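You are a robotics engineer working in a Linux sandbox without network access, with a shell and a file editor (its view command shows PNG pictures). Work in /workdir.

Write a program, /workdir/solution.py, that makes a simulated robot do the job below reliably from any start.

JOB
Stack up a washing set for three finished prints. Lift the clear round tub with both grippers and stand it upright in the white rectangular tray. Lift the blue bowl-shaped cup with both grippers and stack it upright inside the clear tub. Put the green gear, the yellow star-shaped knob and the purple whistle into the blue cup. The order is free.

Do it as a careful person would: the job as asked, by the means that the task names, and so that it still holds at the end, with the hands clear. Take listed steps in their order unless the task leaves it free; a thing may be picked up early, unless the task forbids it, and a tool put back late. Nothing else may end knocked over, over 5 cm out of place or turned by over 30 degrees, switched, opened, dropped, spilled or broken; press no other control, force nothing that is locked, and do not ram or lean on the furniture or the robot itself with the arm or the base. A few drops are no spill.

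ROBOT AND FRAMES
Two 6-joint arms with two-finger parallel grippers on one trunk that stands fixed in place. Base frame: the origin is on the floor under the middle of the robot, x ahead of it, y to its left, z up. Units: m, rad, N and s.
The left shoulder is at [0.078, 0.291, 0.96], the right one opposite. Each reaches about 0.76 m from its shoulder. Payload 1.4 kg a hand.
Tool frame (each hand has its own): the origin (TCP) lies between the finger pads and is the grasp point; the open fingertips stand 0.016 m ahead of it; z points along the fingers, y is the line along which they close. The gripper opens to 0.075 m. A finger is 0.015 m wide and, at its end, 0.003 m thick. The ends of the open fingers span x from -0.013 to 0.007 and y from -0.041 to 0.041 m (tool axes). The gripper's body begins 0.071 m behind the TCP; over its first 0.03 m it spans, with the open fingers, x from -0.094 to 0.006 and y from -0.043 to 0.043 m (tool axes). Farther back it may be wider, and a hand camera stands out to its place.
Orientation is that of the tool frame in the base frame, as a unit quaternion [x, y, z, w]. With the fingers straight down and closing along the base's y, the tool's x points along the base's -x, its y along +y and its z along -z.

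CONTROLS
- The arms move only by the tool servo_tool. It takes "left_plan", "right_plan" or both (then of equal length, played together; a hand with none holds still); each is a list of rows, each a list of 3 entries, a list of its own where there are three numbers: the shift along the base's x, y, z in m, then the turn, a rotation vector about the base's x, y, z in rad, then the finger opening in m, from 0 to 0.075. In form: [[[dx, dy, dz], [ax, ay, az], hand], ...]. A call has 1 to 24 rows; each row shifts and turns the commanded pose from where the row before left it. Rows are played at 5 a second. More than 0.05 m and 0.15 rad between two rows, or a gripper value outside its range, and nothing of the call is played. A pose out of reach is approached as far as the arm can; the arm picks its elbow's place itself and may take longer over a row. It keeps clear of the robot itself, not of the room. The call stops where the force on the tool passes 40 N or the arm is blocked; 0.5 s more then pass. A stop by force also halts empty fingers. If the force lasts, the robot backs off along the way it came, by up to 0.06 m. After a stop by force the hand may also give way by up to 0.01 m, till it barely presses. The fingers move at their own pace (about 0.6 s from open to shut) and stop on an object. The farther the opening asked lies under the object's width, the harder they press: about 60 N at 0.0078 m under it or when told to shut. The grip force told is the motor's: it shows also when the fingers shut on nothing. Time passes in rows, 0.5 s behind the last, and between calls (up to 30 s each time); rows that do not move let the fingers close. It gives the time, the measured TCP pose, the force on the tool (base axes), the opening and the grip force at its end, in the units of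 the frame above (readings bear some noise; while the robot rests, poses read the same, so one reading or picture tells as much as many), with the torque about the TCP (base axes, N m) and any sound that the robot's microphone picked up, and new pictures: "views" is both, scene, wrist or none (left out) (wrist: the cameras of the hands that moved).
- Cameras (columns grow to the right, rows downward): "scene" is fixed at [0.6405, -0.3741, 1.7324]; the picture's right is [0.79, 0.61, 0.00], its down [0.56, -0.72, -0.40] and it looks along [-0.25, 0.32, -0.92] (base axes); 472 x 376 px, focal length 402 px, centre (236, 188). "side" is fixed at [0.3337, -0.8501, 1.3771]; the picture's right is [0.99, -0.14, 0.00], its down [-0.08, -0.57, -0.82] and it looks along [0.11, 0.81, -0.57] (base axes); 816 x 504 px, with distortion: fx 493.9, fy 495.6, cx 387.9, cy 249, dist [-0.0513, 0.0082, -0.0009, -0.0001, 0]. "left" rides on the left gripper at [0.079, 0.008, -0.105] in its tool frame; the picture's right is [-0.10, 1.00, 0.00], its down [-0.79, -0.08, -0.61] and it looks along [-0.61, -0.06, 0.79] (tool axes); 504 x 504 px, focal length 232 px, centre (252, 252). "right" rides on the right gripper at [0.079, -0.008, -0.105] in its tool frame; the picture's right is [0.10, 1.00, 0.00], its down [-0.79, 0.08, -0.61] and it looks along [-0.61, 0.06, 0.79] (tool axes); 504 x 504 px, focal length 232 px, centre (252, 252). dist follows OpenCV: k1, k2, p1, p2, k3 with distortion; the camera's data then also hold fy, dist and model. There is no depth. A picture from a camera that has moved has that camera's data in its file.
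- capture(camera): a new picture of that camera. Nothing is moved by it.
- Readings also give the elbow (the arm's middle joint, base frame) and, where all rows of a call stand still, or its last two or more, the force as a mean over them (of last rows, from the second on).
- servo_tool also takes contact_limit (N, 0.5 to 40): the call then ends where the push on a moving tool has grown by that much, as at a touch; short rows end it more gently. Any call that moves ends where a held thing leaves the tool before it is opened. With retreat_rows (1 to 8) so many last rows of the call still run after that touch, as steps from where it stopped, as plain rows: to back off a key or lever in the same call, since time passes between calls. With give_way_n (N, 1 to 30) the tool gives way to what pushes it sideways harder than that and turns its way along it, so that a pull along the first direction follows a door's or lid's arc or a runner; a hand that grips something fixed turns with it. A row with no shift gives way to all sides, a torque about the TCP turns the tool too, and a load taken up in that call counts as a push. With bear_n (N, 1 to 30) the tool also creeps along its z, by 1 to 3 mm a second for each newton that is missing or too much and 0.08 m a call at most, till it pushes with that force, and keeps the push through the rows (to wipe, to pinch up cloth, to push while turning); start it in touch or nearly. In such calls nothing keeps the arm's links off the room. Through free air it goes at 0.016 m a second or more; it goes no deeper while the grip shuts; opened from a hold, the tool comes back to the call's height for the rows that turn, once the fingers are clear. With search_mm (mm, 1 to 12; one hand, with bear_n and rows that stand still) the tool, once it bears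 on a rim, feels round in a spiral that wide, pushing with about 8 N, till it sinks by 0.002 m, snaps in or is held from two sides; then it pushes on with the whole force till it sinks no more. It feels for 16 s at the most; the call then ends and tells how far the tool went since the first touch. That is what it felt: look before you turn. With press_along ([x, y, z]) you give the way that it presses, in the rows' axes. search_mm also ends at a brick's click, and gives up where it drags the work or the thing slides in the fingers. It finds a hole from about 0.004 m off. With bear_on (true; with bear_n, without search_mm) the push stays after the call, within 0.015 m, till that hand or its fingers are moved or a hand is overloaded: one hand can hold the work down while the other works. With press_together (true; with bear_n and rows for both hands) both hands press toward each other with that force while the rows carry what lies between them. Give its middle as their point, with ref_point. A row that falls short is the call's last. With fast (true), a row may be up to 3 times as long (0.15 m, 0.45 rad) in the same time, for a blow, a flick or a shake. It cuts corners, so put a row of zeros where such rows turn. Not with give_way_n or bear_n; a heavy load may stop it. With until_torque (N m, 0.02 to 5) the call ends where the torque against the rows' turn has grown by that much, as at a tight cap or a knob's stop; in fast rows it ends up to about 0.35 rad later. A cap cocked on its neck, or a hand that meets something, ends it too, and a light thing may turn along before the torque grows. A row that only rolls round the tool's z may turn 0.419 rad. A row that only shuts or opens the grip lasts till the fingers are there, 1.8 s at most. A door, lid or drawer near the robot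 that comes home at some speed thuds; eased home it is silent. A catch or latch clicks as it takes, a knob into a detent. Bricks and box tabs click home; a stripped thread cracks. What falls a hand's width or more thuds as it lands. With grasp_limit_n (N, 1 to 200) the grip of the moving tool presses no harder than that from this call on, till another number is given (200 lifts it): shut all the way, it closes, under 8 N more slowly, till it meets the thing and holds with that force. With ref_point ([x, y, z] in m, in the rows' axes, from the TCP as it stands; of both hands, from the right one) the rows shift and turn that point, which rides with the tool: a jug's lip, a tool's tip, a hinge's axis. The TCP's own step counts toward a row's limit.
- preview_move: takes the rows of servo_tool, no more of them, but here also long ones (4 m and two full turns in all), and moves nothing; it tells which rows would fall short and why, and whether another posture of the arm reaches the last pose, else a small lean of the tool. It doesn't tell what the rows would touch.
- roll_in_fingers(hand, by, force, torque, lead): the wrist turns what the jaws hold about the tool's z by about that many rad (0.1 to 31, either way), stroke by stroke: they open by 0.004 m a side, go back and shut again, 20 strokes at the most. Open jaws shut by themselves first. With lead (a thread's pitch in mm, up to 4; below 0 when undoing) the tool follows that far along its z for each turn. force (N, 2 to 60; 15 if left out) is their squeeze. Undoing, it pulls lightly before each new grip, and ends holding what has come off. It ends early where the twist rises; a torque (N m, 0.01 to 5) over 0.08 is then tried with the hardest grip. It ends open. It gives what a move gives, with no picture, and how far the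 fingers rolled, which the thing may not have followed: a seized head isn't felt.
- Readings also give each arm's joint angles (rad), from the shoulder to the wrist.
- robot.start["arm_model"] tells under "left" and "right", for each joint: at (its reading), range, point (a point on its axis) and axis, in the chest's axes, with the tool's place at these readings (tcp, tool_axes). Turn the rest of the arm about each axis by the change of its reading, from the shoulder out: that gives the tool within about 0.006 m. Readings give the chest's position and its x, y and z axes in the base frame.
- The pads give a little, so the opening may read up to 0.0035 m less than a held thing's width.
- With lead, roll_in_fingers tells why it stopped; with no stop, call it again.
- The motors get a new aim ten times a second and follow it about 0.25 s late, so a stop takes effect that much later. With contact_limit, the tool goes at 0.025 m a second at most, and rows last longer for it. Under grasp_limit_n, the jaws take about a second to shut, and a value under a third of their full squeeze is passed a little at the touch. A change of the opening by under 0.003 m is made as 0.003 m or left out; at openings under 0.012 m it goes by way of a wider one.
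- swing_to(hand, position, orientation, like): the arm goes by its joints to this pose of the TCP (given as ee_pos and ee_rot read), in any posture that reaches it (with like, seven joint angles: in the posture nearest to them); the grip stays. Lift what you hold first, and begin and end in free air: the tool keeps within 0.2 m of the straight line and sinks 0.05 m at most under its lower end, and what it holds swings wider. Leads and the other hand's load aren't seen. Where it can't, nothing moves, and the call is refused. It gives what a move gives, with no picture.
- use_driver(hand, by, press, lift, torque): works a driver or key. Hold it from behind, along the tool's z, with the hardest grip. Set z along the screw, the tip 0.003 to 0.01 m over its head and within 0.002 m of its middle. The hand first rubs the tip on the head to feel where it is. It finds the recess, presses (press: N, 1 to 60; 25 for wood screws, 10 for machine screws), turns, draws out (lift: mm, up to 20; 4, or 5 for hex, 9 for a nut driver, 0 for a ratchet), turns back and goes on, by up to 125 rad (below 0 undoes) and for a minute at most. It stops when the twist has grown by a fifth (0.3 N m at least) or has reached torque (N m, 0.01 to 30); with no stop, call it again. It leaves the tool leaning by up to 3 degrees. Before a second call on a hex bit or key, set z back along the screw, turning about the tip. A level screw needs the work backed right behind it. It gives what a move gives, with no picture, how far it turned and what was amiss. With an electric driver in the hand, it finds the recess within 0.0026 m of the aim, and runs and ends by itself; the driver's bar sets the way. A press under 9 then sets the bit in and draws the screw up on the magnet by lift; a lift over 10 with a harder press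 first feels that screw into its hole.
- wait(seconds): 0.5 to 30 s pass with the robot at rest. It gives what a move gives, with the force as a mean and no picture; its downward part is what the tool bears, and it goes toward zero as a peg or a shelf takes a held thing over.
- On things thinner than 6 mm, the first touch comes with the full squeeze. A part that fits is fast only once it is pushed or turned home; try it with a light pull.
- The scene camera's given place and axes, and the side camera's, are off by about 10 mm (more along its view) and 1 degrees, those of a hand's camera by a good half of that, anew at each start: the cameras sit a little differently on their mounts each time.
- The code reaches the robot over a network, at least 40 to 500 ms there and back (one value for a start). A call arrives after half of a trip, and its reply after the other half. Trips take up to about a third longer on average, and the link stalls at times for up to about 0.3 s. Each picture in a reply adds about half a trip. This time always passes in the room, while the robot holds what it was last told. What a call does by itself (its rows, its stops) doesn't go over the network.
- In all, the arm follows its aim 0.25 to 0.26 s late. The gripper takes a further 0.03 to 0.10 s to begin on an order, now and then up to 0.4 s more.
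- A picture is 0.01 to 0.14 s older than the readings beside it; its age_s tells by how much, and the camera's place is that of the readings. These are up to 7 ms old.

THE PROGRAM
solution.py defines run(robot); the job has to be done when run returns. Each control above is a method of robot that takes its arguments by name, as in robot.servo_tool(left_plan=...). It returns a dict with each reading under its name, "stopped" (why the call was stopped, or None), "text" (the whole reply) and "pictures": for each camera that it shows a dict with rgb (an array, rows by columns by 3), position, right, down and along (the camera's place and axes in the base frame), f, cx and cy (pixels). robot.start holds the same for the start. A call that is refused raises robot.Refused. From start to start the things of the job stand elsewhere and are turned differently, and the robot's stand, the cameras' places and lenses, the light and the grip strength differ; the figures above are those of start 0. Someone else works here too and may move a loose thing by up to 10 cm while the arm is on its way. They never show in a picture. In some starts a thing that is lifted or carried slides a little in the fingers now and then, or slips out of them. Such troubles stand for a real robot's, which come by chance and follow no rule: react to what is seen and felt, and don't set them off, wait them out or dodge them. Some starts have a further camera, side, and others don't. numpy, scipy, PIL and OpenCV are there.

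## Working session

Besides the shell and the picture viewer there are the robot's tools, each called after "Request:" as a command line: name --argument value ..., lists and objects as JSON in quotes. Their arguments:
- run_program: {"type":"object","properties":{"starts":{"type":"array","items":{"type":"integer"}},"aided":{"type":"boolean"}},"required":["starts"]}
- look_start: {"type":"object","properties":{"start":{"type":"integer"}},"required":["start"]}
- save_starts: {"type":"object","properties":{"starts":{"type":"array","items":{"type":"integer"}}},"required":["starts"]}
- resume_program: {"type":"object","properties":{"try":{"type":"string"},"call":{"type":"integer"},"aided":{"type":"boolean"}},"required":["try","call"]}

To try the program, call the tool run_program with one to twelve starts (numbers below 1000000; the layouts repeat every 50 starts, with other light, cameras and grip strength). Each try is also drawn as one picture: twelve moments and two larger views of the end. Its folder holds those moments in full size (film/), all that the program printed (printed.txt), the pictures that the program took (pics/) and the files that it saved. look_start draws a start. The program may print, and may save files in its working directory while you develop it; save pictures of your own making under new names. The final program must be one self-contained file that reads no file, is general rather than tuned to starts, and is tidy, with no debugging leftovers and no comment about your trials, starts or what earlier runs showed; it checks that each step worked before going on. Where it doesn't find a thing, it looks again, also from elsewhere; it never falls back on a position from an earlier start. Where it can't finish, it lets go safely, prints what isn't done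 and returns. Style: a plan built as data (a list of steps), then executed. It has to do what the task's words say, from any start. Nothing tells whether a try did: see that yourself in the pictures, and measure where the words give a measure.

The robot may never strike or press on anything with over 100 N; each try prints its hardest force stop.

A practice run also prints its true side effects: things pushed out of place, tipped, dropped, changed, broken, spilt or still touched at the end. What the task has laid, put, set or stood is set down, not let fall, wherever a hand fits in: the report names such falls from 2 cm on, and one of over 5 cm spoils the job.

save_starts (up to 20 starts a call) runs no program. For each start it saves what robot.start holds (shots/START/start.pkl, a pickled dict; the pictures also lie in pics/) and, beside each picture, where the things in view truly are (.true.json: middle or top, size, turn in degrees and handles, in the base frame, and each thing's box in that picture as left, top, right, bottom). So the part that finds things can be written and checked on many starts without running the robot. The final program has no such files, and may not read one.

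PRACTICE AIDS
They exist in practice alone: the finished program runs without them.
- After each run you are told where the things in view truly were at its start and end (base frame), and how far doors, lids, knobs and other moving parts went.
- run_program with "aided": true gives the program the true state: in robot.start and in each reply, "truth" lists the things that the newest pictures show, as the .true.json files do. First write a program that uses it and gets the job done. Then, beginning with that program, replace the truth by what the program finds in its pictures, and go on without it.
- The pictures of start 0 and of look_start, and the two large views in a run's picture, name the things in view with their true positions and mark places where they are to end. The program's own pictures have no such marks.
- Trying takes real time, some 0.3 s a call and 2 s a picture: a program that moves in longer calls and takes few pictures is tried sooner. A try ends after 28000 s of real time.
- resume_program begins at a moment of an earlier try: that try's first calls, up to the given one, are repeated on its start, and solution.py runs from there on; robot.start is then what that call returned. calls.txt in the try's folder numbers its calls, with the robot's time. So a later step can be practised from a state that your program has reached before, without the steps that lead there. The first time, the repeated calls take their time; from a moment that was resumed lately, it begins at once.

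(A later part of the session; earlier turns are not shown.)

```bash
cd /workdir; cat src/p1_geometry.py; cat src/p4*.py
```

```text
"""Stack a washing set: three prints into the cup, the cup into the tub, the tub into the tray.

The cameras and the arms' joint readings are calibrated against each other while the robot works.
The cup and the tub are lifted by their rims with both grippers. What only one arm can reach is
first slid nearer on the bench; the tray is slid back to its place afterwards.
"""
import itertools
from collections import Counter
from dataclasses import dataclass, replace

import cv2
import numpy as np
from scipy.ndimage import map_coordinates
from scipy.spatial.transform import Rotation

# ---------------------------------------------------------------- geometry

deg = np.radians
UP = np.array([0.0, 0.0, 1.0])
BENCH = 0.75
SIDE = {"left": 1, "right": -1}
OTHER = {"left": "right", "right": "left"}

UPPER_ARM, FOREARM, WRIST_LINK, FOREARM_BEND = 0.264, 0.25224, 0.074, 0.2402
WRIST_TO_TCP = np.array([0.044, 0.0, 0.1663])
JOINT_MIN = np.array([-2.583, -1.536, 0.035, -1.536, 0.035, -2.059])
JOINT_MAX = np.array([3.019, 2.059, 3.054, 1.536, 3.107, 2.059])
FULL_GAP = 0.075

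# A finger's outline along the tool's z: its thickness at the front edge, and its back edge.
FINGER_FRONT, FINGER_TIP = 0.006, 0.016
FINGER_THICKNESS = ([-0.054, -0.048, -0.040, -0.028, -0.016, -0.008, 0.0, 0.008, 0.015],
                    [0.0244, 0.0223, 0.019, 0.014, 0.0088, 0.0065, 0.0053, 0.0038, 0.0026])
FINGER_BACK = ([-0.06, -0.04, -0.025, -0.01, 0.0, 0.008, 0.015],
               [-0.065, -0.0446, -0.0333, -0.0243, -0.0176, -0.0106, -0.0042])
TIP_CORNER = np.array([FINGER_FRONT, 0.0, FINGER_TIP])
HAND_CAMERA = np.array([0.085, 0.0, -0.11])


def turn(vector):
    """Rotation matrices of rotation vectors (..., 3)."""
    vector = np.asarray(vector, float)
    matrices = Rotation.from_rotvec(vector.reshape(-1, 3)).as_matrix()
    return matrices.reshape(vector.shape[:-1] + (3, 3))


def about(axis, angle):
    """Rotation matrices about the base axis with this index."""
    return turn(np.asarray(angle, float)[..., None] * np.eye(3)[axis])


def turn_between(start, end):
    return Rotation.from_matrix(end @ np.swapaxes(start, -1, -2)).as_rotvec()


def between(start, end, t):
    """The poses at these fractions of the straight way from one pose to another."""
    return start[0] + t[:, None] * (end[0] - start[0]), turn(t[:, None] * turn_between(start[1], end[1])) @ start[1]


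def heading_of(vector):
    return np.arctan2(vector[..., 1], vector[..., 0])


def level(angle):
    """Horizontal unit vectors with these headings."""
    angle = np.asarray(angle, float)
    return np.stack([np.cos(angle), np.sin(angle), np.zeros_like(angle)], -1)


def wrap(angle, period=2 * np.pi):
    return (angle + period / 2) % period - period / 2


def dot(a, b):
    return (a * b).sum(-1)


def norm(vector):
    return np.sqrt(dot(vector, vector))


def attitude(heading, tilt, lean=0.0):
    """Tool axes: fingers down, tilted forward along the heading, then leant about the heading."""
    return about(2, heading) @ about(0, lean) @ about(1, -np.asarray(tilt)) @ np.diag([-1.0, 1.0, -1.0])


def shoulder(hand):
    return np.array([0.06, 0.3 * SIDE[hand], 0.96])


def reach(hand, points):
    """The level distance of points from this hand's shoulder."""
    return norm((points - shoulder(hand))[..., :2])


def arm_chain(hand, q):
    """TCP, tool axes, the centres of shoulder, elbow and both wrist joints, and joint 5's axis."""
    side = SIDE[hand]
    q = np.moveaxis(np.asarray(q, float), -1, 0)
    out = level(-side * q[0])

    def link(angle):
        return np.sin(angle)[..., None] * out + np.cos(angle)[..., None] * UP

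    pitch = q[1] + q[2] + q[3]
    root = shoulder(hand) + 0.02 * out
    elbow = root + UPPER_ARM * link(q[1])
    fourth = elbow + FOREARM * link(q[1] + q[2] - FOREARM_BEND)
    wrist = fourth + WRIST_LINK * link(pitch)
    axes = about(2, -side * q[0]) @ about(1, pitch) @ about(0, side * (np.pi / 2 - q[4])) @ about(2, -side * q[5])
    return wrist + axes @ WRIST_TO_TCP, axes, (root, elbow, fourth, wrist), link(pitch - np.pi / 2)


def forward(hand, q):
    return arm_chain(hand, q)[:2]


def inverse(hand, position, axes):
    """Joint angles for tool poses, and how much stretch the arm has left there (m)."""
    side = SIDE[hand]
    to_wrist = position - axes @ WRIST_TO_TCP - shoulder(hand)
    azimuth = heading_of(to_wrist)
    out = level(azimuth)
    along, tool_x = axes[..., 2], axes[..., 0]
    pitch = np.arctan2(dot(along, out), along[..., 2]) % (2 * np.pi)
    sin, cos = np.sin(pitch)[..., None], np.cos(pitch)[..., None]
    link, fifth = sin * out + cos * UP, sin * UP - cos * out
    q5 = np.pi / 2 + side * np.arctan2(dot(np.cross(link, along), fifth), dot(link, along))
    q6 = -side * np.arctan2(dot(np.cross(-fifth, tool_x), along), dot(-fifth, tool_x))
    span = to_wrist - 0.02 * out - WRIST_LINK * link
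    length = norm(span)
    bend = np.arccos(np.clip((length ** 2 - UPPER_ARM ** 2 - FOREARM ** 2) / (2 * UPPER_ARM * FOREARM), -1, 1))
    q2 = (np.arctan2(dot(span, out), span[..., 2])
          - np.arctan2(FOREARM * np.sin(bend), UPPER_ARM + FOREARM * np.cos(bend)))
    q3 = bend + FOREARM_BEND
    return np.stack([-side * azimuth, q2, q3, pitch - q2 - q3, q5, q6], -1), UPPER_ARM + FOREARM - length


def ring(radius, height, count=48, centre=(0.0, 0.0)):
    return radius * level(np.arange(count) * 2 * np.pi / count) + [centre[0], centre[1], height]


def prism(outline, height):
    outline = np.asarray(outline, float)
    return np.vstack([outline, outline + height * UP])


@dataclass(frozen=True)
class Thing:
    """A thing standing on the bench: the corners of its shape about its foot, and its bounds."""
    corners: np.ndarray
    radius: float
    height: float
    period: float = 1e-6  # the turn after which it looks the same

    @property
    def yaws(self):
        return np.arange(0, self.period, deg(20))


def knob_outline():
    angles = np.arange(72) * np.pi / 36
    return (0.0202 + 0.0018 * np.cos(6 * angles))[:, None] * level(angles)


TRAY_HALF = np.array([0.12, 0.08])
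WHISTLE_BODY = np.array([0.013, 0.0, 0.0])
THINGS = {
    "gear": Thing(np.vstack([prism(ring(0.0246, 0), 0.008), ring(0.009, 0.018, 24)]), 0.025, 0.018),
    "knob": Thing(np.vstack([prism(knob_outline(), 0.011), ring(0.008, 0.026, 24)]), 0.022, 0.026, deg(60)),
    "whistle": Thing(np.vstack([prism(ring(0.012, 0, 24, WHISTLE_BODY), 0.016),
                                prism([[-0.025, 0.004, 0], [-0.025, 0.012, 0]], 0.016),
                                ring(0.004, 0.009, 12, (0.027, 0.0))]), 0.028, 0.016, deg(360)),
    "cup": Thing(np.vstack([ring(0.042, 0.06), ring(0.0348, 0)]), 0.042, 0.06),
    "tub": Thing(np.vstack([ring(0.06, 0.09), ring(0.056, 0)]), 0.06, 0.09),
    "tray": Thing(prism([[x * TRAY_HALF[0], y * TRAY_HALF[1], 0] for x in (-1, 1) for y in (-1, 1)], 0.04),
                  0.144, 0.04, deg(180)),
}
PRINTS = ("gear", "whistle", "knob")


def placed(points, place):
    """Points of a thing in the base frame, for its place (x, y, yaw)."""
    cos, sin = np.cos(place[2]), np.sin(place[2])
    return points @ np.array([[cos, sin, 0], [-sin, cos, 0], [0, 0, 1]]) + foot(place)


def foot(place):
    return np.array([place[0], place[1], BENCH])


def finger_edges(side, opening, z):
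    """Points at these depths on a finger's inner front, outer front and inner back edge."""
    inner, front = np.full(len(z), side * opening / 2), np.full(len(z), FINGER_FRONT)
    return (np.c_[front, inner, z], np.c_[front, inner + side * np.interp(z, *FINGER_THICKNESS), z],
            np.c_[np.interp(z, *FINGER_BACK), inner, z])


def gripper_parts(opening):
    """Points on the two fingers and on the gripper's body, in the tool frame."""
    fingers = [np.vstack(finger_edges(side, opening, np.linspace(-0.06, FINGER_TIP, 20))) for side in (-1, 1)]
    half = max(0.043, opening / 2 + 0.026)
    body = itertools.product(np.linspace(-0.094, 0.006, 5), np.linspace(-half, half, 5), (-0.071, -0.1))
    return fingers + [np.array(list(body))]


def hand_points(opening):
    """Points on all of a hand that may touch the room: its gripper and its camera."""
    return np.vstack([*gripper_parts(opening), HAND_CAMERA + list(itertools.product((-0.02, 0.02), repeat=3))])


def loss(residuals):
    """What the robust fit below minimises."""
    return 1.5 ** 2 * np.log1p((residuals / 1.5) ** 2).sum()


def fit(misfit, mean, covariance, start=None, scales=(8, 4, 2, 1.5, 1.5)):
    """Robust least squares with a Gaussian prior: the estimate, its covariance and its misfits."""
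    prior = np.linalg.inv(covariance)
    estimate = np.array(mean if start is None else start, float)
    for scale in scales:
        residuals = misfit(estimate)
        slopes = np.array([misfit(estimate + step) - residuals for step in 1e-5 * np.eye(len(estimate))]) / 1e-5
        weighted = slopes / (1 + (residuals / scale) ** 2)
        information = prior + weighted @ slopes.T
        estimate -= np.linalg.solve(information, weighted @ residuals + prior @ (estimate - mean))
    return estimate, np.linalg.inv(information), misfit(estimate)


# ---------------------------------------------------------------- planning a move
# A station is where a move has a thing: x, y and z of its foot, and the turn since it was gripped.

TEAMS = {"one": (("left",), ("right",)), "both": (("left", "right"),)}
HOVER = 0.06
CLUTTER_HEIGHT = 0.065
PINCH_OPENING = 0.028
RELEASE_OPENING = {"gear": 0.026, "whistle": 0.032, "knob": 0.024, "cup": 0.010, "tub": 0.028, "tray": 0.028}
WRISTS_APART = 0.158
EASY_COST, SLIDE_COST, WORST_COST = 9.0, 4.0, 120.0


@dataclass(frozen=True)
class Vessel:
    """How a vessel is pinched, and what it takes in."""
    wall: float
    floor: float
    pinch_depth: float
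    leans: tuple  # outward leans of a pinch, the wall's own slope first
    easy_reach: float  # from a shoulder, for putting something into it


VESSELS = {"cup": Vessel(0.002, 0.003, 0.011, deg([7, 12, 15]), 0.56),
           "tub": Vessel(0.002, 0.002, 0.017, deg([3, 7]), 0.58),
           "tray": Vessel(0.005, 0.003, 0.013, deg([0]), 0.68)}


@dataclass(frozen=True)
class Handle:
    """A part by which a print is taken, and the fingers' opening on the way down to it."""
    middle: np.ndarray
    width: float
    opening: float


HUBS = {"gear": Handle(0.009 * UP, 0.018, 0.04),
        "whistle": Handle(WHISTLE_BODY + 0.004 * UP, 0.024, 0.048),
        "knob": Handle(0.015 * UP, 0.016, 0.033)}
BODIES = {"gear": Handle(0.003 * UP, 0.047, FULL_GAP),
          "whistle": Handle(0.7 * WHISTLE_BODY + 0.003 * UP, 0.024, 0.065),
          "knob": Handle(0.003 * UP, 0.041, 0.07)}
PILE = {"gear": 0.0, "whistle": 0.016, "knob": 0.03}  # how high each is set down, on those before it


@dataclass(frozen=True)
class Grips:
    """Tool poses about a thing's foot, one or many, and how awkward each is."""
    offsets: np.ndarray
    axes: np.ndarray
    cost: np.ndarray

    def __getitem__(self, index):
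        return Grips(self.offsets[index], self.axes[index], self.cost[index])

    def at(self, station):
        spin = about(2, station[..., 3])
        return station[..., :3] + (spin @ self.offsets[..., None])[..., 0], spin @ self.axes

    def points(self, station, opening):
        positions, axes = self.at(station)
        return positions[..., None, :] + hand_points(opening) @ np.swapaxes(axes, -1, -2)


@dataclass(frozen=True)
class Move:
    """A thing's way in the hands: carried with its foot at a height, or slid if that is None."""
    name: str
    grips: dict
    start: np.ndarray
    goal: np.ndarray
    height: float
    into: str
    cost: float

    def poses(self, station):
        return {hand: grip.at(station) for hand, grip in self.grips.items()}

    def station(self, hand, position, axes):
        """Where the thing is when this hand holds it in that pose."""
        spin = turn_between(self.grips[hand].axes, axes)[2]
        return np.r_[position - about(2, spin) @ self.grips[hand].offsets, spin]


def raised(station, by):
    return station + [0, 0, by, 0]


def at_height(station, height):
    return raised(station, height - station[2])


def shortfall(value, wanted, unit):
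    return (np.maximum(wanted - value, 0) / unit) ** 2


def combinations(*values):
    return [grid.ravel() for grid in np.meshgrid(*values, indexing="ij")]


def outside(name, place, points):
    """The level distance of points from a thing's outline, below zero within it."""
    offsets = points[..., :2] - place[:2]
    if name != "tray":
        return norm(offsets) - THINGS[name].radius
    excess = np.abs(offsets @ about(2, place[2])[:2, :2]) - TRAY_HALF
    return norm(np.maximum(excess, 0)) + np.minimum(excess.max(-1), 0)


def outline(name, place):
    """Points all round a thing, about its foot."""
    if name == "tray":
        return np.vstack([RIMS[name].points, THINGS[name].corners[:4]]) * [1, 1, 0] @ about(2, place[2]).T
    return ring(THINGS[name].radius, 0, 20)


def grips_at(corners, headings, tilts, leans, cost):
    """Grips that have the fingertips' lowest corner at these points."""
    axes = attitude(headings, tilts, leans)
    return Grips(corners - axes @ TIP_CORNER, axes, cost + ((tilts - deg(18)) / deg(25)) ** 2)


def print_grips(name, handle, yaw):
    headings, tilts = combinations(deg(np.arange(-180, 180, 10)), deg(np.arange(5, 46, 5)))
    askew = wrap(headings - yaw, np.pi) if name == "whistle" else 0 * headings
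    corners = about(2, yaw) @ handle.middle - 0.007 * (1 - tilts / deg(45))[:, None] * level(headings)
    return grips_at(corners, headings, tilts, 0 * tilts, (askew / deg(25)) ** 2)[np.abs(askew) < deg(46)]


def pinches(name, points, headings, sides, tilts, leans, cost):
    """Grips on a wall at these points of its rim; a side of 1 has the vessel to the hand's right."""
    corners = points + VESSELS[name].pinch_depth * ((tilts / deg(51) - 0.73)[:, None] * level(headings) - UP)
    return grips_at(corners, headings, tilts, -sides * leans, cost)


def round_pinches(name, sides, leans, skews=(0.0,)):
    """Grips along a round rim.

    A skewed one reaches farther, and draws the vessel in line as it shuts. It is set a little
    inward, so that the inner finger clears the wall that curves toward it.
    """
    headings, sides, tilts, lean, skews = combinations(deg(np.arange(-90, 91, 7.5)), sides, deg(np.arange(10, 69, 5)),
                                                       leans, skews)
    radii = THINGS[name].radius - 0.0015 - (skews > 0) * 0.002 * (1 + np.tan(tilts))
    points = radii[:, None] * level(headings + sides * (np.pi / 2 + skews)) + THINGS[name].height * UP
    return pinches(name, points, headings, sides, tilts, lean, ((lean - leans[0]) ** 2 + skews ** 2) / deg(8) ** 2)


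def tray_pinches(yaw, pull):
    """Grips on the tray's walls; those are best that pull along a line through its middle."""
    rim = RIMS["tray"]
    index, sides, tilts = combinations(np.flatnonzero(np.arange(48) % 12 % 11), (-1, 1), deg(np.arange(5, 36, 10)))
    points, outward = (vectors[index] @ about(2, yaw).T for vectors in (rim.points, rim.outward))
    lever = dot(points, level(heading_of(pull) + np.pi / 2))
    return pinches("tray", points - VESSELS["tray"].wall / 2 * outward, heading_of(outward) - sides * np.pi / 2, sides,
                   tilts, 0 * tilts, (lever / 0.04) ** 2)


def pair_costs(left, right):
    """For each two pinches on a round rim, how ill they suit each other."""
    wrists = [grips.offsets - grips.axes @ WRIST_TO_TCP for grips in (left, right)]
    apart = norm(wrists[0][:, None] - wrists[1])
    headings = [heading_of(np.cross(grips.axes[..., 1], UP)) for grips in (left, right)]
    toe_in = (headings[1] - headings[0][:, None]) / 2
    return np.where((apart > WRISTS_APART) & (toe_in > deg(7)) & (toe_in < deg(31)), (toe_in / deg(20)) ** 2, np.inf)


class Planner:
    """Finds moves among things that stand at these places."""

    def __init__(self, model, places):
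        self.model, self.places = model, places

    def supposing(self, name, point):
        """The planner for the layout in which this thing, and all in it, stands at that point."""
        shift = np.r_[point[:2] - self.places[name][:2], 0]
        return Planner(self.model, self.places | {other: self.places[other] + shift for other in self.load(name)})

    def around(self, name, point):
        """The vessels in which this thing would stand at that point."""
        return [other for other, place in self.places.items()
                if other in VESSELS and THINGS[other].radius > THINGS[name].radius
                and outside(other, place, point) < -0.75 * THINGS[name].radius]

    def load(self, name):
        """This thing and those that stand in it."""
        return [name] + [other for other, place in self.places.items() if name in self.around(other, place)]

    def station(self, name, point, spin=0.0):
        return np.r_[point[:2], BENCH + sum(VESSELS[vessel].floor for vessel in self.around(name, point)), spin]

    def handle(self, name):
        """A print's hub lets the fingers go deep into the cup; its whole body can be taken however it lies."""
        failures = self.model.failures[name]
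        return (BODIES if failures and failures % 2 == 0 else HUBS)[name]

    def openings(self, name):
        """The room that the fingers need as they come to a thing, and as they leave it."""
        if name in PRINTS:
            return self.handle(name).opening, max(RELEASE_OPENING[name], 4 / 3 * self.handle(name).width)
        return PINCH_OPENING, RELEASE_OPENING[name]

    def room(self, points, without):
        """The distance of points from the clutter and from all things but some."""
        heights = points[..., 2] - BENCH
        return np.min([np.maximum(self.model.bench.from_clutter(points), heights - CLUTTER_HEIGHT)]
                      + [np.maximum(outside(name, place, points), heights - THINGS[name].height)
                         for name, place in self.places.items() if name not in without], axis=0)

    def headroom(self, points, vessels):
        """How far a hand has to be raised for its points to clear these vessels' rims."""
        depths = [np.where(outside(name, self.places[name], points) < -VESSELS[name].wall, 0,
                           BENCH + THINGS[name].height - points[..., 2]) for name in vessels]
        return np.max([0 * points[..., 2]] + depths, axis=(0, -1))

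    def strain(self, hand, poses):
        """How near to its limits the arm comes in these poses."""
        q, slack = inverse(hand, *poses)
        q = q - self.model.joint_error(hand)
        margin = np.minimum(q - JOINT_MIN, JOINT_MAX - q).min(-1)
        cost = shortfall(slack, 0.025, 0.012) + shortfall(slack, 0.012, 0.004) + shortfall(margin, 0.2, 0.15)
        return np.where((slack > 0.003) & (q[..., 2] > FOREARM_BEND + deg(8)) & (margin > 0.04), cost, np.inf)

    def carrying_height(self, name, start, goal):
        way, near = np.linspace(start[:3], goal[:3], 12), 0.16 if name in PRINTS else THINGS[name].radius + 0.02
        heights = [THINGS[other].height for other, place in self.places.items()
                   if other not in self.load(name) and outside(other, place, way).min() < near]
        return BENCH + 0.022 + max(heights + [CLUTTER_HEIGHT * (self.model.bench.from_clutter(way).min() < near)])

    def rate(self, hand, grips, name, start, goal, height):
        """The cost of each grip for a move, and how far above its goal it has to let go."""
        if height is None:
            stations = np.linspace(start, goal, 4)
            passed = [*stations, raised(start, HOVER), raised(goal, 0.03)]
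        else:
            stations = [start, goal]
            passed = [*stations, raised(start, HOVER), at_height(start, height), at_height(goal, height)]
        cost, drop = grips.cost + sum(self.strain(hand, grips.at(station)) for station in passed), 0 * grips.cost
        cost += sum(30 * (norm(grips.offsets - point) < 0.022) for vessel, point in self.model.snags if vessel == name)
        able = np.isfinite(cost)
        coming, leaving = self.openings(name)
        if able.any():
            for station in stations:
                vessels = self.around(name, station)
                points = grips[able].points(station, coming if station is start else leaving)
                without = vessels + ([name] if np.array_equal(station, start) else self.load(name))
                drop[able] = self.headroom(points, vessels)
                room = self.room(points, without).min(-1)
                cost[able] += np.where(room < -0.002, np.inf, shortfall(room, 0.014, 0.004))
                cost += (drop / (0.001 if station is start else 0.012)) ** 2 + np.maximum(drop - 0.015, 0) / 0.0007
        return cost, drop

    def best_move(self, name, grips, teams, start, goals, into=None, slide=False):
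        """The cheapest move to one of the goals, by one of the teams of hands, or None."""
        moves = []
        pairs = pair_costs(grips["left"], grips["right"]) if len(teams[0]) == 2 else 0.0
        for goal, team in itertools.product(goals, teams):
            height = None if slide else self.carrying_height(name, start, goal)
            costs, drops = zip(*(self.rate(hand, grips[hand], name, start, goal, height) for hand in team))
            total = sum(np.ix_(*costs)) + pairs + (goal[3] / deg(60)) ** 2
            chosen = np.unravel_index(total.argmin(), total.shape)
            moves.append(Move(name, {hand: grips[hand][index] for hand, index in zip(team, chosen)}, start,
                              raised(goal, max(drop[index] for drop, index in zip(drops, chosen))), height, into,
                              total.min()))
        return min((move for move in moves if move.cost < WORST_COST), key=lambda move: move.cost, default=None)

    def goals_in(self, name, into):
        """Stations for a thing in a vessel: a little off its middle may suit the hands better."""
        place = self.places[into]
        ahead = level(heading_of(place))
        shifts = {"cup": [0 * ahead, 0.004 * ahead], "tub": [0 * ahead, 0.005 * ahead, 0.01 * ahead],
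                  "tray": np.array([-0.035, 0, 0.035])[:, None] * level(place[2])}[into]
        spins = deg(np.arange(-90, 91, 22.5) if name in PRINTS else np.arange(-45, 31, 15))
        return [raised(self.station(name, foot(place) + shift, spin), PILE.get(name, 0))
                for shift in shifts for spin in spins]

    def carry(self, name, into):
        """A print goes by one hand, the cup and the tub by both."""
        place = self.places[name]
        grips = {hand: print_grips(name, self.handle(name), place[2]) if name in PRINTS
                 else round_pinches(name, [side], VESSELS[name].leans) for hand, side in SIDE.items()}
        return self.best_move(name, grips, teams_for(name), self.station(name, place), self.goals_in(name, into), into)

    def onward(self, move, station, into):
        """A new end for a carry that has got to this station: in a vessel, or with None on a free spot of the bench."""
        goals = self.goals_in(move.name, into) if into else self.free_spots(move.name, station)
        return self.best_move(move.name, {hand: grip[None] for hand, grip in move.grips.items()},
                              [tuple(move.grips)], station, goals, into)

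    def free_spots(self, name, near):
        spots = bench_grid(0.02, BENCH).reshape(-1, 3)
        spots = spots[self.well_on_bench(name, spots)]
        spots = spots[self.room(spots, self.load(name)) > THINGS[name].radius + 0.02]
        return [np.r_[spot, spin] for spot in spots[np.argsort(norm(spots - near[:3]))[:40]] for spin in (0, near[3])]

    def bring(self, name, point, spin=0.0):
        """One hand takes a thing to another point of the bench: a print is carried, a vessel slid."""
        place = self.places[name]
        grips = (print_grips(name, self.handle(name), place[2]) if name in PRINTS
                 else tray_pinches(place[2], point[:2] - place[:2]) if name == "tray"
                 else round_pinches(name, (-1, 1), VESSELS[name].leans[:1], deg([0, 18, 33])))
        return self.best_move(name, dict.fromkeys(SIDE, grips), TEAMS["one"], self.station(name, place),
                              [self.station(name, point, spin)], slide=name in VESSELS)

    def sites(self, name, without):
        """Where a thing stands, and the points to which a straight way over the bench is free."""
        here = foot(self.places[name])
        if self.around(name, here):
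            return here[None]
        grid = bench_grid(0.015, BENCH).reshape(-1, 3)
        grid = grid[self.well_on_bench(name, grid) & (grid[:, 0] > 0.42) & (norm(grid - here) > 0.025)
                    & (np.max([reach(hand, grid) for hand in SIDE], axis=0) < 0.76)]
        ways = np.linspace(here, grid, 14)
        room = self.room(ways[:, :, None] + outline(name, self.places[name]), self.load(name) + without).min(-1)
        return np.vstack([here, grid[stays_clear(room, norm(ways - here))]])

    def well_on_bench(self, name, points):
        return self.model.bench.from_edge(points) > min(THINGS[name].radius + 0.025, 0.085)

    def arrangements(self, name, into):
        """Lists of slides after which the thing and the vessel are in easier reach, the most promising first."""
        def clear(start, end):
            """Whether the two keep apart as the one's offset from the other changes."""
            ways = np.linspace(start, end, 10)
            return stays_clear(outside(into, turned, ways) - THINGS[name].radius, norm(ways - ways[0]))

        turned = self.places[into] * [0, 0, 1]
        inner, outer = self.sites(name, self.load(into))[:, None], self.sites(into, self.load(name))[None]
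        now, then = inner[:1] - outer[:, :1], inner - outer
        inner_first = clear(now, inner - outer[:, :1]) & clear(inner - outer[:, :1], then)
        outer_first = clear(now, inner[:1] - outer) & clear(inner[:1] - outer, then)
        easy = VESSELS[into].easy_reach
        cost = np.min([sum(shortfall(easy - reach(hand, sites), 0, 0.04) for hand in team for sites in (inner, outer))
                       for team in teams_for(name)], axis=0)
        cost += shortfall(outside(into, turned, then) - THINGS[name].radius, 0.035, 0.012)
        for shift in (norm(inner - inner[:1]), norm(outer - outer[:, :1])):
            cost += (shift > 0) * (2.5 + 8 * shift)
        cost[~(inner_first | outer_first)] = np.inf
        while np.isfinite(cost.min()):
            row, column = np.unravel_index(cost.argmin(), cost.shape)
            slides = [(name, inner[row, 0])] * int(row > 0) + [(into, outer[0, column])] * int(column > 0)
            yield slides if inner_first[row, column] else slides[::-1]
            cost[(norm(inner - inner[row]) < 0.024) & (norm(outer - outer[:, column]) < 0.024)] = np.inf

    def sequences(self, name, into):
        """Feasible lists of moves: some slides, then the carry into the vessel."""
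        for slides in itertools.islice(self.arrangements(name, into), 25):
            planner, moves = self, []
            for slid, point in slides:
                moves.append(planner.bring(slid, point))
                planner = planner.supposing(slid, point)
            if slides and all(moves) and (carry := planner.carry(name, into)):
                yield moves + [carry]

    def clearing(self, name, into):
        """A move that takes a neighbour out of the way of the two, or None."""
        def apart(other, points):
            return np.min([outside(own, self.places[own], points) for own in (name, into)], 0) - THINGS[other].radius

        for other, place in self.places.items():
            if other not in self.load(name) + self.load(into) and apart(other, place) < 0.1:
                sites = self.sites(other, [])[1:]
                cost = shortfall(apart(other, sites), 0.09, 0.03) + 15 * norm(sites - foot(place))
                for site in sites[np.argsort(cost)[:30:6]]:
                    if (move := self.bring(other, site)) and self.supposing(other, site).next_move(name, into):
                        return move
        return None

    def next_move(self, name, into):
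        """The carry into the vessel, or a slide that makes it easier; None if there is neither."""
        direct = self.carry(name, into)
        if direct and direct.cost < EASY_COST:
            return direct
        options = [[direct]] * bool(direct) + list(itertools.islice(self.sequences(name, into), 3))
        return min(options, key=lambda moves: sum(move.cost + SLIDE_COST for move in moves), default=[None])[0]


def teams_for(name):
    return TEAMS["one" if name in PRINTS else "both"]


def stays_clear(room, travelled):
    """Whether ways keep a margin to what is beside them, or gain it where they begin with less."""
    return (room >= np.minimum(0.014, room[0] - 0.002 + 0.15 * travelled)).all(0)
```

```bash
cd /workdir; cat src/p5*.py src/p6*.py
```

```text
# ---------------------------------------------------------------- moving the arms

JOINT_TRAIL = np.array([3.5, 13.0, 4.5, 3.5, 6.0, 6.0]) * 1e-3  # what friction holds each joint back by
TRAVEL_HEIGHT = BENCH + 0.12


class Setback(Exception):
    """A step did not go as planned; the robot looks again and makes a new attempt."""


def eased(count):
    """Fractions of a way that begin and end slowly."""
    t = np.linspace(0, 1, count + 1)
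    return 0.4 * t + 0.6 * t * t * (3 - 2 * t)


class Arms:
    """Moves the hands through true poses; the model tells how the joint readings are off."""

    def __init__(self, robot, model):
        self.robot, self.model = robot, model
        self.reading = robot.start
        self.aim = {hand: self.read_pose(hand) for hand in SIDE}
        self.opening = {hand: FULL_GAP for hand in SIDE}
        self.adrift = set(SIDE)  # hands whose commanded pose may not be the aim kept here

    def read_joints(self, hand):
        return np.delete(self.reading[hand + "_joint angles"], 2)

    def read_pose(self, hand):
        return (np.array(self.reading[hand + "_ee_pos"]),
                Rotation.from_quat(self.reading[hand + "_ee_rot"]).as_matrix())

    def gap(self, hand):
        return self.reading[hand + "_finger_gap"]

    def squeezes(self, hand):
        return self.reading[hand + "_grasp_force"] > 3

    def blocked(self, hand):
        """Whether the hand stays farther above its aim than friction alone holds it."""
        return self.read_pose(hand)[0][2] - self.aim[hand][0][2] > 0.017

    def joints(self, hand):
        return self.read_joints(hand) + self.model.joint_error(hand)

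    def pose(self, hand):
        return forward(hand, self.joints(hand))

    def play(self, commands, rest=1, **options):
        """Play one commanded pose a row for each hand, then rows at rest."""
        count = max(len(poses) for poses in commands.values()) + rest
        for first in range(0, count, 24):
            plans = {}
            for hand, poses in commands.items():
                rows = plans[hand + "_plan"] = []
                for index in range(first, min(first + 24, count)):
                    pose = poses[index] if index < len(poses) else self.aim[hand]
                    rows.append([(pose[0] - self.aim[hand][0]).tolist(),
                                 turn_between(self.aim[hand][1], pose[1]).tolist(), float(self.opening[hand])])
                    self.aim[hand] = pose
            self.reading = self.robot.servo_tool(views="none", **plans, **options)
            if self.reading["stopped"] or "out of reach" in self.reading["text"]:
                self.adrift.update(commands)
            if self.reading["stopped"]:
                self.aim.update({hand: self.read_pose(hand) for hand in commands})
                raise Setback(self.reading["stopped"])

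    def realign(self, hand):
        """In free air, make the commanded pose the aim again."""
        if hand in self.adrift:
            self.adrift.remove(hand)
            position, axes = self.aim[hand]
            self.reading = self.robot.swing_to(hand=hand, position=position.tolist(),
                                               orientation=Rotation.from_matrix(axes).as_quat().tolist(),
                                               like=self.reading[hand + "_joint angles"])

    def follow(self, ways, pace):
        """Follow ways, functions from 0..1 to true joint angles, at about this many metres a row."""
        def size(start, end):
            return max(norm(end[0] - start[0]) / 0.045, norm(turn_between(start[1], end[1])) / 0.135)

        def commands(hand, t):
            q = ways[hand](t) - self.model.joint_error(hand)
            lead = JOINT_TRAIL * np.tanh(np.diff(q, axis=0) / np.diff(t)[:, None] / 0.004)
            poses = [self.aim[hand]]
            for pose in zip(*forward(hand, q[1:] + lead)):
                parts = int(size(poses[-1], pose)) + 1
                poses += list(zip(*between(poses[-1], pose, np.arange(1, parts + 1) / parts)))
            return poses[1:]

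        samples = [forward(hand, way(eased(20))) for hand, way in ways.items()]
        longest = max(max(norm(np.diff(positions, axis=0)).max(), norm(turn_between(axes[:-1], axes[1:])).max() / 3.5)
                      for positions, axes in samples)
        t = eased(int(20 * longest / pace) + 1)
        self.play({hand: commands(hand, t) for hand in ways})

    def swing(self, goals):
        """Go to true joint angles, evenly in the joints."""
        def way(hand):
            start = self.joints(hand)
            return lambda t: start + t[:, None] * (goals[hand] - start)

        self.follow({hand: way(hand) for hand in goals}, pace=0.035)

    def trace(self, ways, pace):
        """Follow ways of true poses."""
        def way(hand):
            return lambda t: inverse(hand, *ways[hand](t))[0]

        self.follow({hand: way(hand) for hand in ways}, pace)

    def line(self, goals, pace):
        """Go straight to true poses."""
        def way(hand):
            start = self.pose(hand)
            return lambda t: between(start, goals[hand], t)

        self.trace({hand: way(hand) for hand in goals}, pace)

    def travel(self, goals):
        """Go to true poses by a way over all that stands on the bench."""
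        def vertically(ends):
            ends = {hand: end for hand, end in ends.items() if norm(end[0] - self.pose(hand)[0]) > 0.008}
            if ends:
                self.line(ends, pace=0.025)

        vertically({hand: self.aloft(hand, self.pose(hand)) for hand in goals})
        self.swing({hand: inverse(hand, *self.aloft(hand, goal))[0] for hand, goal in goals.items()})
        vertically(goals)

    def rise(self, hands, by):
        self.line({hand: (self.pose(hand)[0] + by * UP, self.pose(hand)[1]) for hand in hands}, pace=0.008)

    def aloft(self, hand, pose):
        """The pose over this one in which the hand is clear of all things, drawn back if the arm is too short."""
        position, axes = pose
        position = position + UP * max(0, TRAVEL_HEIGHT - (position + hand_points(FULL_GAP) @ axes.T)[:, 2].min())
        slack = inverse(hand, position, axes)[1]
        return position - level(heading_of(position - shoulder(hand))) * max(0, 0.018 - slack), axes

    def settle(self, goals, within=0.0022, rounds=3):
        """Take out what friction and sag leave between the hands and their goals."""
        for _ in range(rounds):
            commands = {}
            for hand, goal in goals.items():
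                if within < norm(goal[0] - self.pose(hand)[0]) < 0.02 and not self.blocked(hand):
                    q = self.read_joints(hand)
                    miss = inverse(hand, *goal)[0] - self.joints(hand)
                    lead = inverse(hand, *self.aim[hand])[0] - q
                    taut = lead * np.sign(miss) > 0.5 * JOINT_TRAIL
                    lead = np.where(taut, lead, 0.8 * JOINT_TRAIL * np.tanh(miss / 0.002))
                    commands[hand] = list(zip(*between(self.aim[hand], forward(hand, q + miss + lead), eased(2)[1:])))
            if not commands:
                break
            self.play(commands, rest=0)

    def grip(self, openings, **options):
        self.opening.update(openings)
        self.play({hand: [] for hand in openings}, rest=3, **options)


# ---------------------------------------------------------------- looking and handling

PARKED = {hand: (np.array([0.25, 0.33 * side, 1.0]), attitude(0.0, 0.0)) for hand, side in SIDE.items()}
CALIBRATION_VIEWS = [(hand, np.array([x, y * side, BENCH]))
                     for hand, side in SIDE.items() for x, y in ((0.5, 0.14), (0.44, -0.05))]
SEARCH_VIEWS = [(hand, np.array([x, y * side, BENCH]))
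                for hand, side in SIDE.items() for x, y in ((0.45, 0.38), (0.56, 0.22), (0.5, 0.03))]
SQUEEZE = {"tray": 45, "tub": 30, "cup": 25, **dict.fromkeys(PRINTS, 25)}


class Job:
    """The robot's skills, and what it knows about the state of the work."""

    def __init__(self, robot):
        self.robot = robot
        self.model = Model(robot.start)
        self.arms = Arms(robot, self.model)
        self.ready = False
        self.stowed = set()  # prints that lie in the cup
        self.lost = set(THINGS)
        self.nested = False  # the cup was last seen in the tub
        self.tray_home = None  # where the tray stood before it was slid
        self.hidden_at = {}  # where a look from close by missed a thing once; if it is still there, the hand hides it

    @property
    def planner(self):
        return Planner(self.model, {name: self.model.place(name) for name in THINGS if name in self.model.known})

    # -- looking

    def picture(self, source, held=None):
        """A new picture; held are points on what the hands carry."""
        rgb = self.robot.capture(camera=source)["pictures"][source]["rgb"]
        for hand in SIDE:
            self.model.take_posture(hand, self.arms.read_joints(hand))
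        camera, hidden = self.model.camera(source), np.zeros(rgb.shape[:2], np.uint8)
        for hand in SIDE:
            cover_arm(hidden, camera, hand, self.arms.joints(hand), self.arms.gap(hand))
        if held is not None:
            fill_hull(hidden, camera.project(held))
        return Picture(rgb, hidden)

    def take_stock(self, source):
        """Look for what is lost, on the bench and in the cup; returns the picture."""
        picture = self.picture(source)
        found = self.model.observe(source, picture, set(THINGS) - self.stowed, self.lost)
        if "cup" in found:
            inside = prints_in_cup(picture, self.model.camera(source), self.model.place("cup"))
            spilt = self.model.observe(source, picture, self.stowed - inside, ()) if source == "scene" else set()
            self.stowed = (self.stowed | inside) - spilt
            self.model.known -= inside
        self.lost -= found | self.stowed
        # Against the white tray the clear tub hardly shows, but the cup that stands in it does.
        if "tub" in self.lost and self.nested and "cup" in found and "tray" not in self.lost:
            cup, tub = self.model.place("cup"), self.model.place("tub")
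            if outside("tray", self.model.place("tray"), cup) < -THINGS["cup"].radius:
                self.model.relocate("tub", tub if norm((tub - cup)[:2]) < 0.016 else cup)
                self.lost.remove("tub")
        return picture

    def look_from_above(self, hand, point):
        self.park(OTHER[hand])
        heading = heading_of(point - shoulder(hand))
        position = shoulder(hand) + level(heading) * min(reach(hand, point), 0.5)
        self.arms.travel({hand: (position, attitude(heading, deg(20)))})
        self.take_stock(hand)

    def park(self, *hands):
        away = {hand: PARKED[hand] for hand in hands if norm(self.arms.pose(hand)[0] - PARKED[hand][0]) > 0.04}
        if away:
            self.arms.travel(away)
        for hand in hands:
            self.arms.realign(hand)

    def survey(self, views=()):
        """Find all things from the scene camera, and look for those that it misses with the hands' cameras."""
        self.park(*SIDE)
        self.lost = set(THINGS) - self.stowed
        picture = self.take_stock("scene")
        for view in views:
            self.look_from_above(*view)
        last_seen = [foot(self.model.place(name)) for name in self.lost if self.model.place(name).any()]
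        for view in [(min(SIDE, key=lambda hand: reach(hand, point)), point) for point in last_seen] + SEARCH_VIEWS:
            if self.lost:
                self.look_from_above(*view)
        self.park(*SIDE)
        self.model.known -= self.lost
        if not self.lost:
            self.model.bench = map_bench(picture, self.model.camera("scene"), self.planner.places)
        if not self.lost & {"cup", "tub"}:
            self.nested = self.holds("cup", "tub")

    def prepare(self):
        """Measure each hand's camera against its fingers, then the arms against the things on the bench."""
        unmeasured = set(SIDE)
        for tilt, height in ((70, 1.08), (100, 1.16)):
            self.arms.travel({hand: (np.array([0.47, 0.26 * SIDE[hand], height]), attitude(0.0, deg(tilt)))
                              for hand in SIDE})
            for hand in sorted(unmeasured):
                mount, quality = fit_mount(self.picture(hand), self.model.mounts[hand], self.arms.gap(hand))
                if quality > PLAUSIBLE:
                    self.model.mounts[hand] = mount
                    unmeasured.remove(hand)
            if not unmeasured:
                break
        self.arms.opening = dict.fromkeys(SIDE, PINCH_OPENING)
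        self.survey(CALIBRATION_VIEWS)
        self.ready = True

    def confirm(self, name, move):
        """Look at a thing just before it is touched: the move's own thing, or with that in hand, its vessel."""
        held, wanted = None, {name, "cup", *PRINTS} - self.stowed
        if name != move.name:
            station = self.station(move)
            held = placed(THINGS[move.name].corners, station[[0, 1, 3]] + self.model.place(move.name) * [0, 0, 1])
            held, wanted = held + (station[2] - BENCH) * UP, wanted - set(self.planner.load(move.name))
        found = set()
        for source in [*move.grips, "scene"]:
            if source != "scene" or name not in found:
                found |= self.model.observe(source, self.picture(source, held), wanted, {name} - found)
        place = self.model.place(name)
        if name not in found and norm((self.hidden_at.get(name, np.inf) - place)[:2]) > 0.015:
            self.hidden_at[name] = place
            raise Setback(f"the {name} does not show where it was")

    # -- handling

    def put(self, name, into):
        """Make one move toward having this thing in that vessel."""
        try:
            if self.lost & {name, into}:
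                raise Setback("not found: " + ", ".join(self.lost & {name, into}))
            self.perform(self.planner.next_move(name, into) or self.planner.clearing(name, into))
        except Setback:
            self.model.failures[name] += 1
            raise

    def return_tray(self):
        if "tray" in self.lost:
            raise Setback("not found: tray")
        spin = wrap(self.tray_home[2] - self.model.place("tray")[2], np.pi)
        self.perform(self.planner.bring("tray", self.tray_home, spin))

    def perform(self, move):
        """Take a thing, slide or carry it, and let it go whatever happens."""
        if move is None:
            raise Setback("no way within the arms' reach is free")
        move = self.approach(move)
        if move.name == "tray" and self.tray_home is None:
            self.tray_home = self.model.place("tray")
        try:
            self.take(move)
            if move.height is None:
                self.shift(move, raised(move.goal, -0.002), pace=0.01)
            else:
                self.carry(move)
        finally:
            self.record(move)
            self.let_go(move)

    def approach(self, move):
        """Bring the open hands over the thing; returns the move as it fits what they see from there."""
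        planned = self.model.place(move.name)
        self.arms.opening.update(dict.fromkeys(move.grips, self.planner.openings(move.name)[0]))
        self.arms.travel(move.poses(raised(move.start, HOVER)))
        self.confirm(move.name, move)
        change = self.model.place(move.name) - planned
        change[2] = wrap(change[2], THINGS[move.name].period) if THINGS[move.name].period >= np.pi else 0
        if norm(change[:2]) > 0.02 or abs(change[2]) > deg(15):
            raise Setback(f"the {move.name} has moved")
        move = replace(move, start=move.start + np.insert(change, 2, 0))
        self.arms.line(move.poses(raised(move.start, 0.6 * HOVER)), pace=0.01)
        return move

    def take(self, move):
        """Lower the fingers round the thing, shut them, and check that they hold it."""
        poses = move.poses(move.start)
        self.arms.line(poses, pace=0.012)
        self.arms.settle(poses)
        stuck = [hand for hand, (position, _) in poses.items()
                 if self.arms.blocked(hand) or norm(self.arms.pose(hand)[0] - position) > 0.007]
        if stuck:
            self.model.snags += [(move.name, move.grips[hand].offsets) for hand in stuck if move.name in VESSELS]
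            self.arms.rise(move.grips, by=0.02)
            raise Setback(f"the fingers do not get round the {move.name}")
        self.arms.grip(dict.fromkeys(move.grips, 0.0), grasp_limit_n=SQUEEZE[move.name])
        self.check_hold(move)
        if move.name in PRINTS and any(self.arms.gap(hand) < 0.013 for hand in move.grips):
            raise Setback(f"the {move.name} is only caught by an edge")

    def holding(self, move):
        """The grips of the move that have something between their fingers."""
        least = 0.3 * HUBS[move.name].width if move.name in PRINTS else 0.0008
        return {hand: grip for hand, grip in move.grips.items()
                if self.arms.squeezes(hand) and self.arms.gap(hand) > least}

    def check_hold(self, move):
        if len(self.holding(move)) < len(move.grips):
            raise Setback(f"the {move.name} is not held")

    def station(self, move):
        """Where the thing in hand is."""
        if not self.holding(move):
            raise Setback(f"the {move.name} has slipped out")
        return np.mean([move.station(hand, *self.arms.pose(hand)) for hand in self.holding(move)], axis=0)

    def shift(self, move, end, pace):
        """Take the thing in hand straight to a station."""
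        def way(grip):
            return lambda t: grip.at(start + t[:, None] * (end - start))

        start = self.station(move)
        self.arms.trace({hand: way(grip) for hand, grip in move.grips.items()}, pace)
        self.check_hold(move)

    def settle(self, move, station, within, rounds):
        """Close in on a station, with both hands alike so that they do not fight; returns what is still missing."""
        for _ in range(rounds):
            miss = (station - self.station(move))[:3]
            poses = {hand: self.arms.pose(hand) for hand in move.grips}
            self.arms.settle({hand: (position + miss, axes) for hand, (position, axes) in poses.items()}, within, 1)
        return (station - self.station(move))[:3]

    def record(self, move):
        """A vessel, and all in it, now stands where it is held; whatever else was moved has to be found anew."""
        load, start = self.planner.load(move.name), self.model.place(move.name) * [1, 1, 0]
        for name in load:
            if self.holding(move) and move.name in VESSELS:
                self.model.relocate(name, self.model.place(name) + self.station(move)[[0, 1, 3]] - start)
            else:
                self.model.known.discard(name)

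    def carry(self, move):
        try:
            self.shift(move, at_height(move.start, move.height), pace=0.012)
            self.settle(move, at_height(move.start, move.height), within=0.006, rounds=2)
            self.set_down(self.bring_over(move) if move.into else move)
        except Setback:
            self.put_aside(move)
            raise

    def bring_over(self, move):
        """Carry the thing over its vessel; returns the move as it fits what the hands see from there."""
        for _ in range(3):
            planned = self.model.place(move.into)
            self.shift(move, at_height(move.goal, move.height), pace=0.018)
            self.confirm(move.into, move)
            change = (self.model.place(move.into) - planned)[:2]
            if norm(change) < 0.015:
                return replace(move, goal=move.goal + [*change, 0, 0])
            move = self.planner.onward(move, self.station(move), move.into)
            if move is None:
                break
        raise Setback("its vessel has moved")

    def set_down(self, move):
        """Lower the thing to its goal; a print that meets the pile below the cup's rim has arrived."""
        over, down = at_height(move.goal, move.height - 0.005), raised(move.goal, -0.002)
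        self.shift(move, over, pace=0.012)
        if norm(self.settle(move, over, within=0.0025, rounds=3)[:2]) > 0.01:
            raise Setback(f"the {move.name} does not get over its place")
        self.shift(move, down, pace=0.01)
        miss = self.settle(move, down, within=0.004, rounds=1)
        if miss[2] < -0.02:
            below_rim = self.station(move)[2] < BENCH + THINGS["cup"].height - 0.004
            if not (move.into == "cup" and below_rim and norm(miss[:2]) < 0.015):
                raise Setback(f"the {move.name} met something on its way down")
            self.shift(move, self.station(move), pace=0.01)

    def put_aside(self, move):
        """Set what is still held down on a free spot of the bench."""
        holding = self.holding(move)
        if holding:
            for hand in set(move.grips) - set(holding):
                self.arms.rise([hand], by=0.05)
                self.park(hand)
            move = replace(move, grips=holding)
            self.shift(move, at_height(self.station(move), move.height), pace=0.012)
            aside = self.planner.onward(move, self.station(move), None)
            self.set_down(aside or replace(move, goal=move.start))

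    def let_go(self, move):
        """Open the fingers and rise; fingers that press on the cup from within would lift it."""
        openings = {hand: np.clip(self.arms.gap(hand) + 0.006, RELEASE_OPENING[move.name], FULL_GAP)
                    for hand in move.grips}
        self.arms.grip(openings)
        for hand, opening in openings.items():
            if move.into == "cup" and self.arms.gap(hand) < opening - 0.001:
                self.arms.grip({hand: max(self.arms.gap(hand) - 0.004, 0.0)})
        self.arms.rise(move.grips, by=0.03)

    # -- what is done

    def holds(self, name, into):
        return name in self.stowed or (not self.lost & {name, into} and name in self.planner.load(into)[1:])

    def tray_is_home(self):
        if self.tray_home is None:
            return True
        change = self.model.place("tray") - self.tray_home
        return "tray" not in self.lost and norm(change[:2]) < 0.02 and abs(wrap(change[2], np.pi)) < deg(12)


# ---------------------------------------------------------------- the plan

@dataclass(frozen=True)
class Step:
    """A part of the job: a test of whether it is done, and a skill that is repeated until it is."""
    words: str
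    done: callable
    skill: callable
    arguments: tuple = ()


PLAN = [
    Step("calibrate and find the things", lambda job: job.ready, Job.prepare),
    Step("put the gear into the cup", Job.holds, Job.put, ("gear", "cup")),
    Step("put the whistle into the cup", Job.holds, Job.put, ("whistle", "cup")),
    Step("put the knob into the cup", Job.holds, Job.put, ("knob", "cup")),
    Step("stack the cup in the tub", Job.holds, Job.put, ("cup", "tub")),
    Step("stand the tub in the tray", Job.holds, Job.put, ("tub", "tray")),
    Step("slide the tray back to its place", Job.tray_is_home, Job.return_tray),
]
MOVES_PER_STEP = 7


def run(robot):
    """Work on the first step that is not done, and look at the whole bench again after every move."""
    job = Job(robot)
    moves_left = dict.fromkeys(PLAN, MOVES_PER_STEP)

    def undone():
        return [step for step in PLAN if not step.done(job, *step.arguments)]

    while step := next((step for step in undone() if moves_left[step]), None):
        moves_left[step] -= 1
        for action in (lambda: step.skill(job, *step.arguments), job.survey):
            try:
                action()
            except (Setback, robot.Refused) as reason:
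                print(f"{step.words}: {reason}")
    print("Not done: " + "; ".join(step.words for step in undone()) if undone() else "The washing set is stacked.")
```

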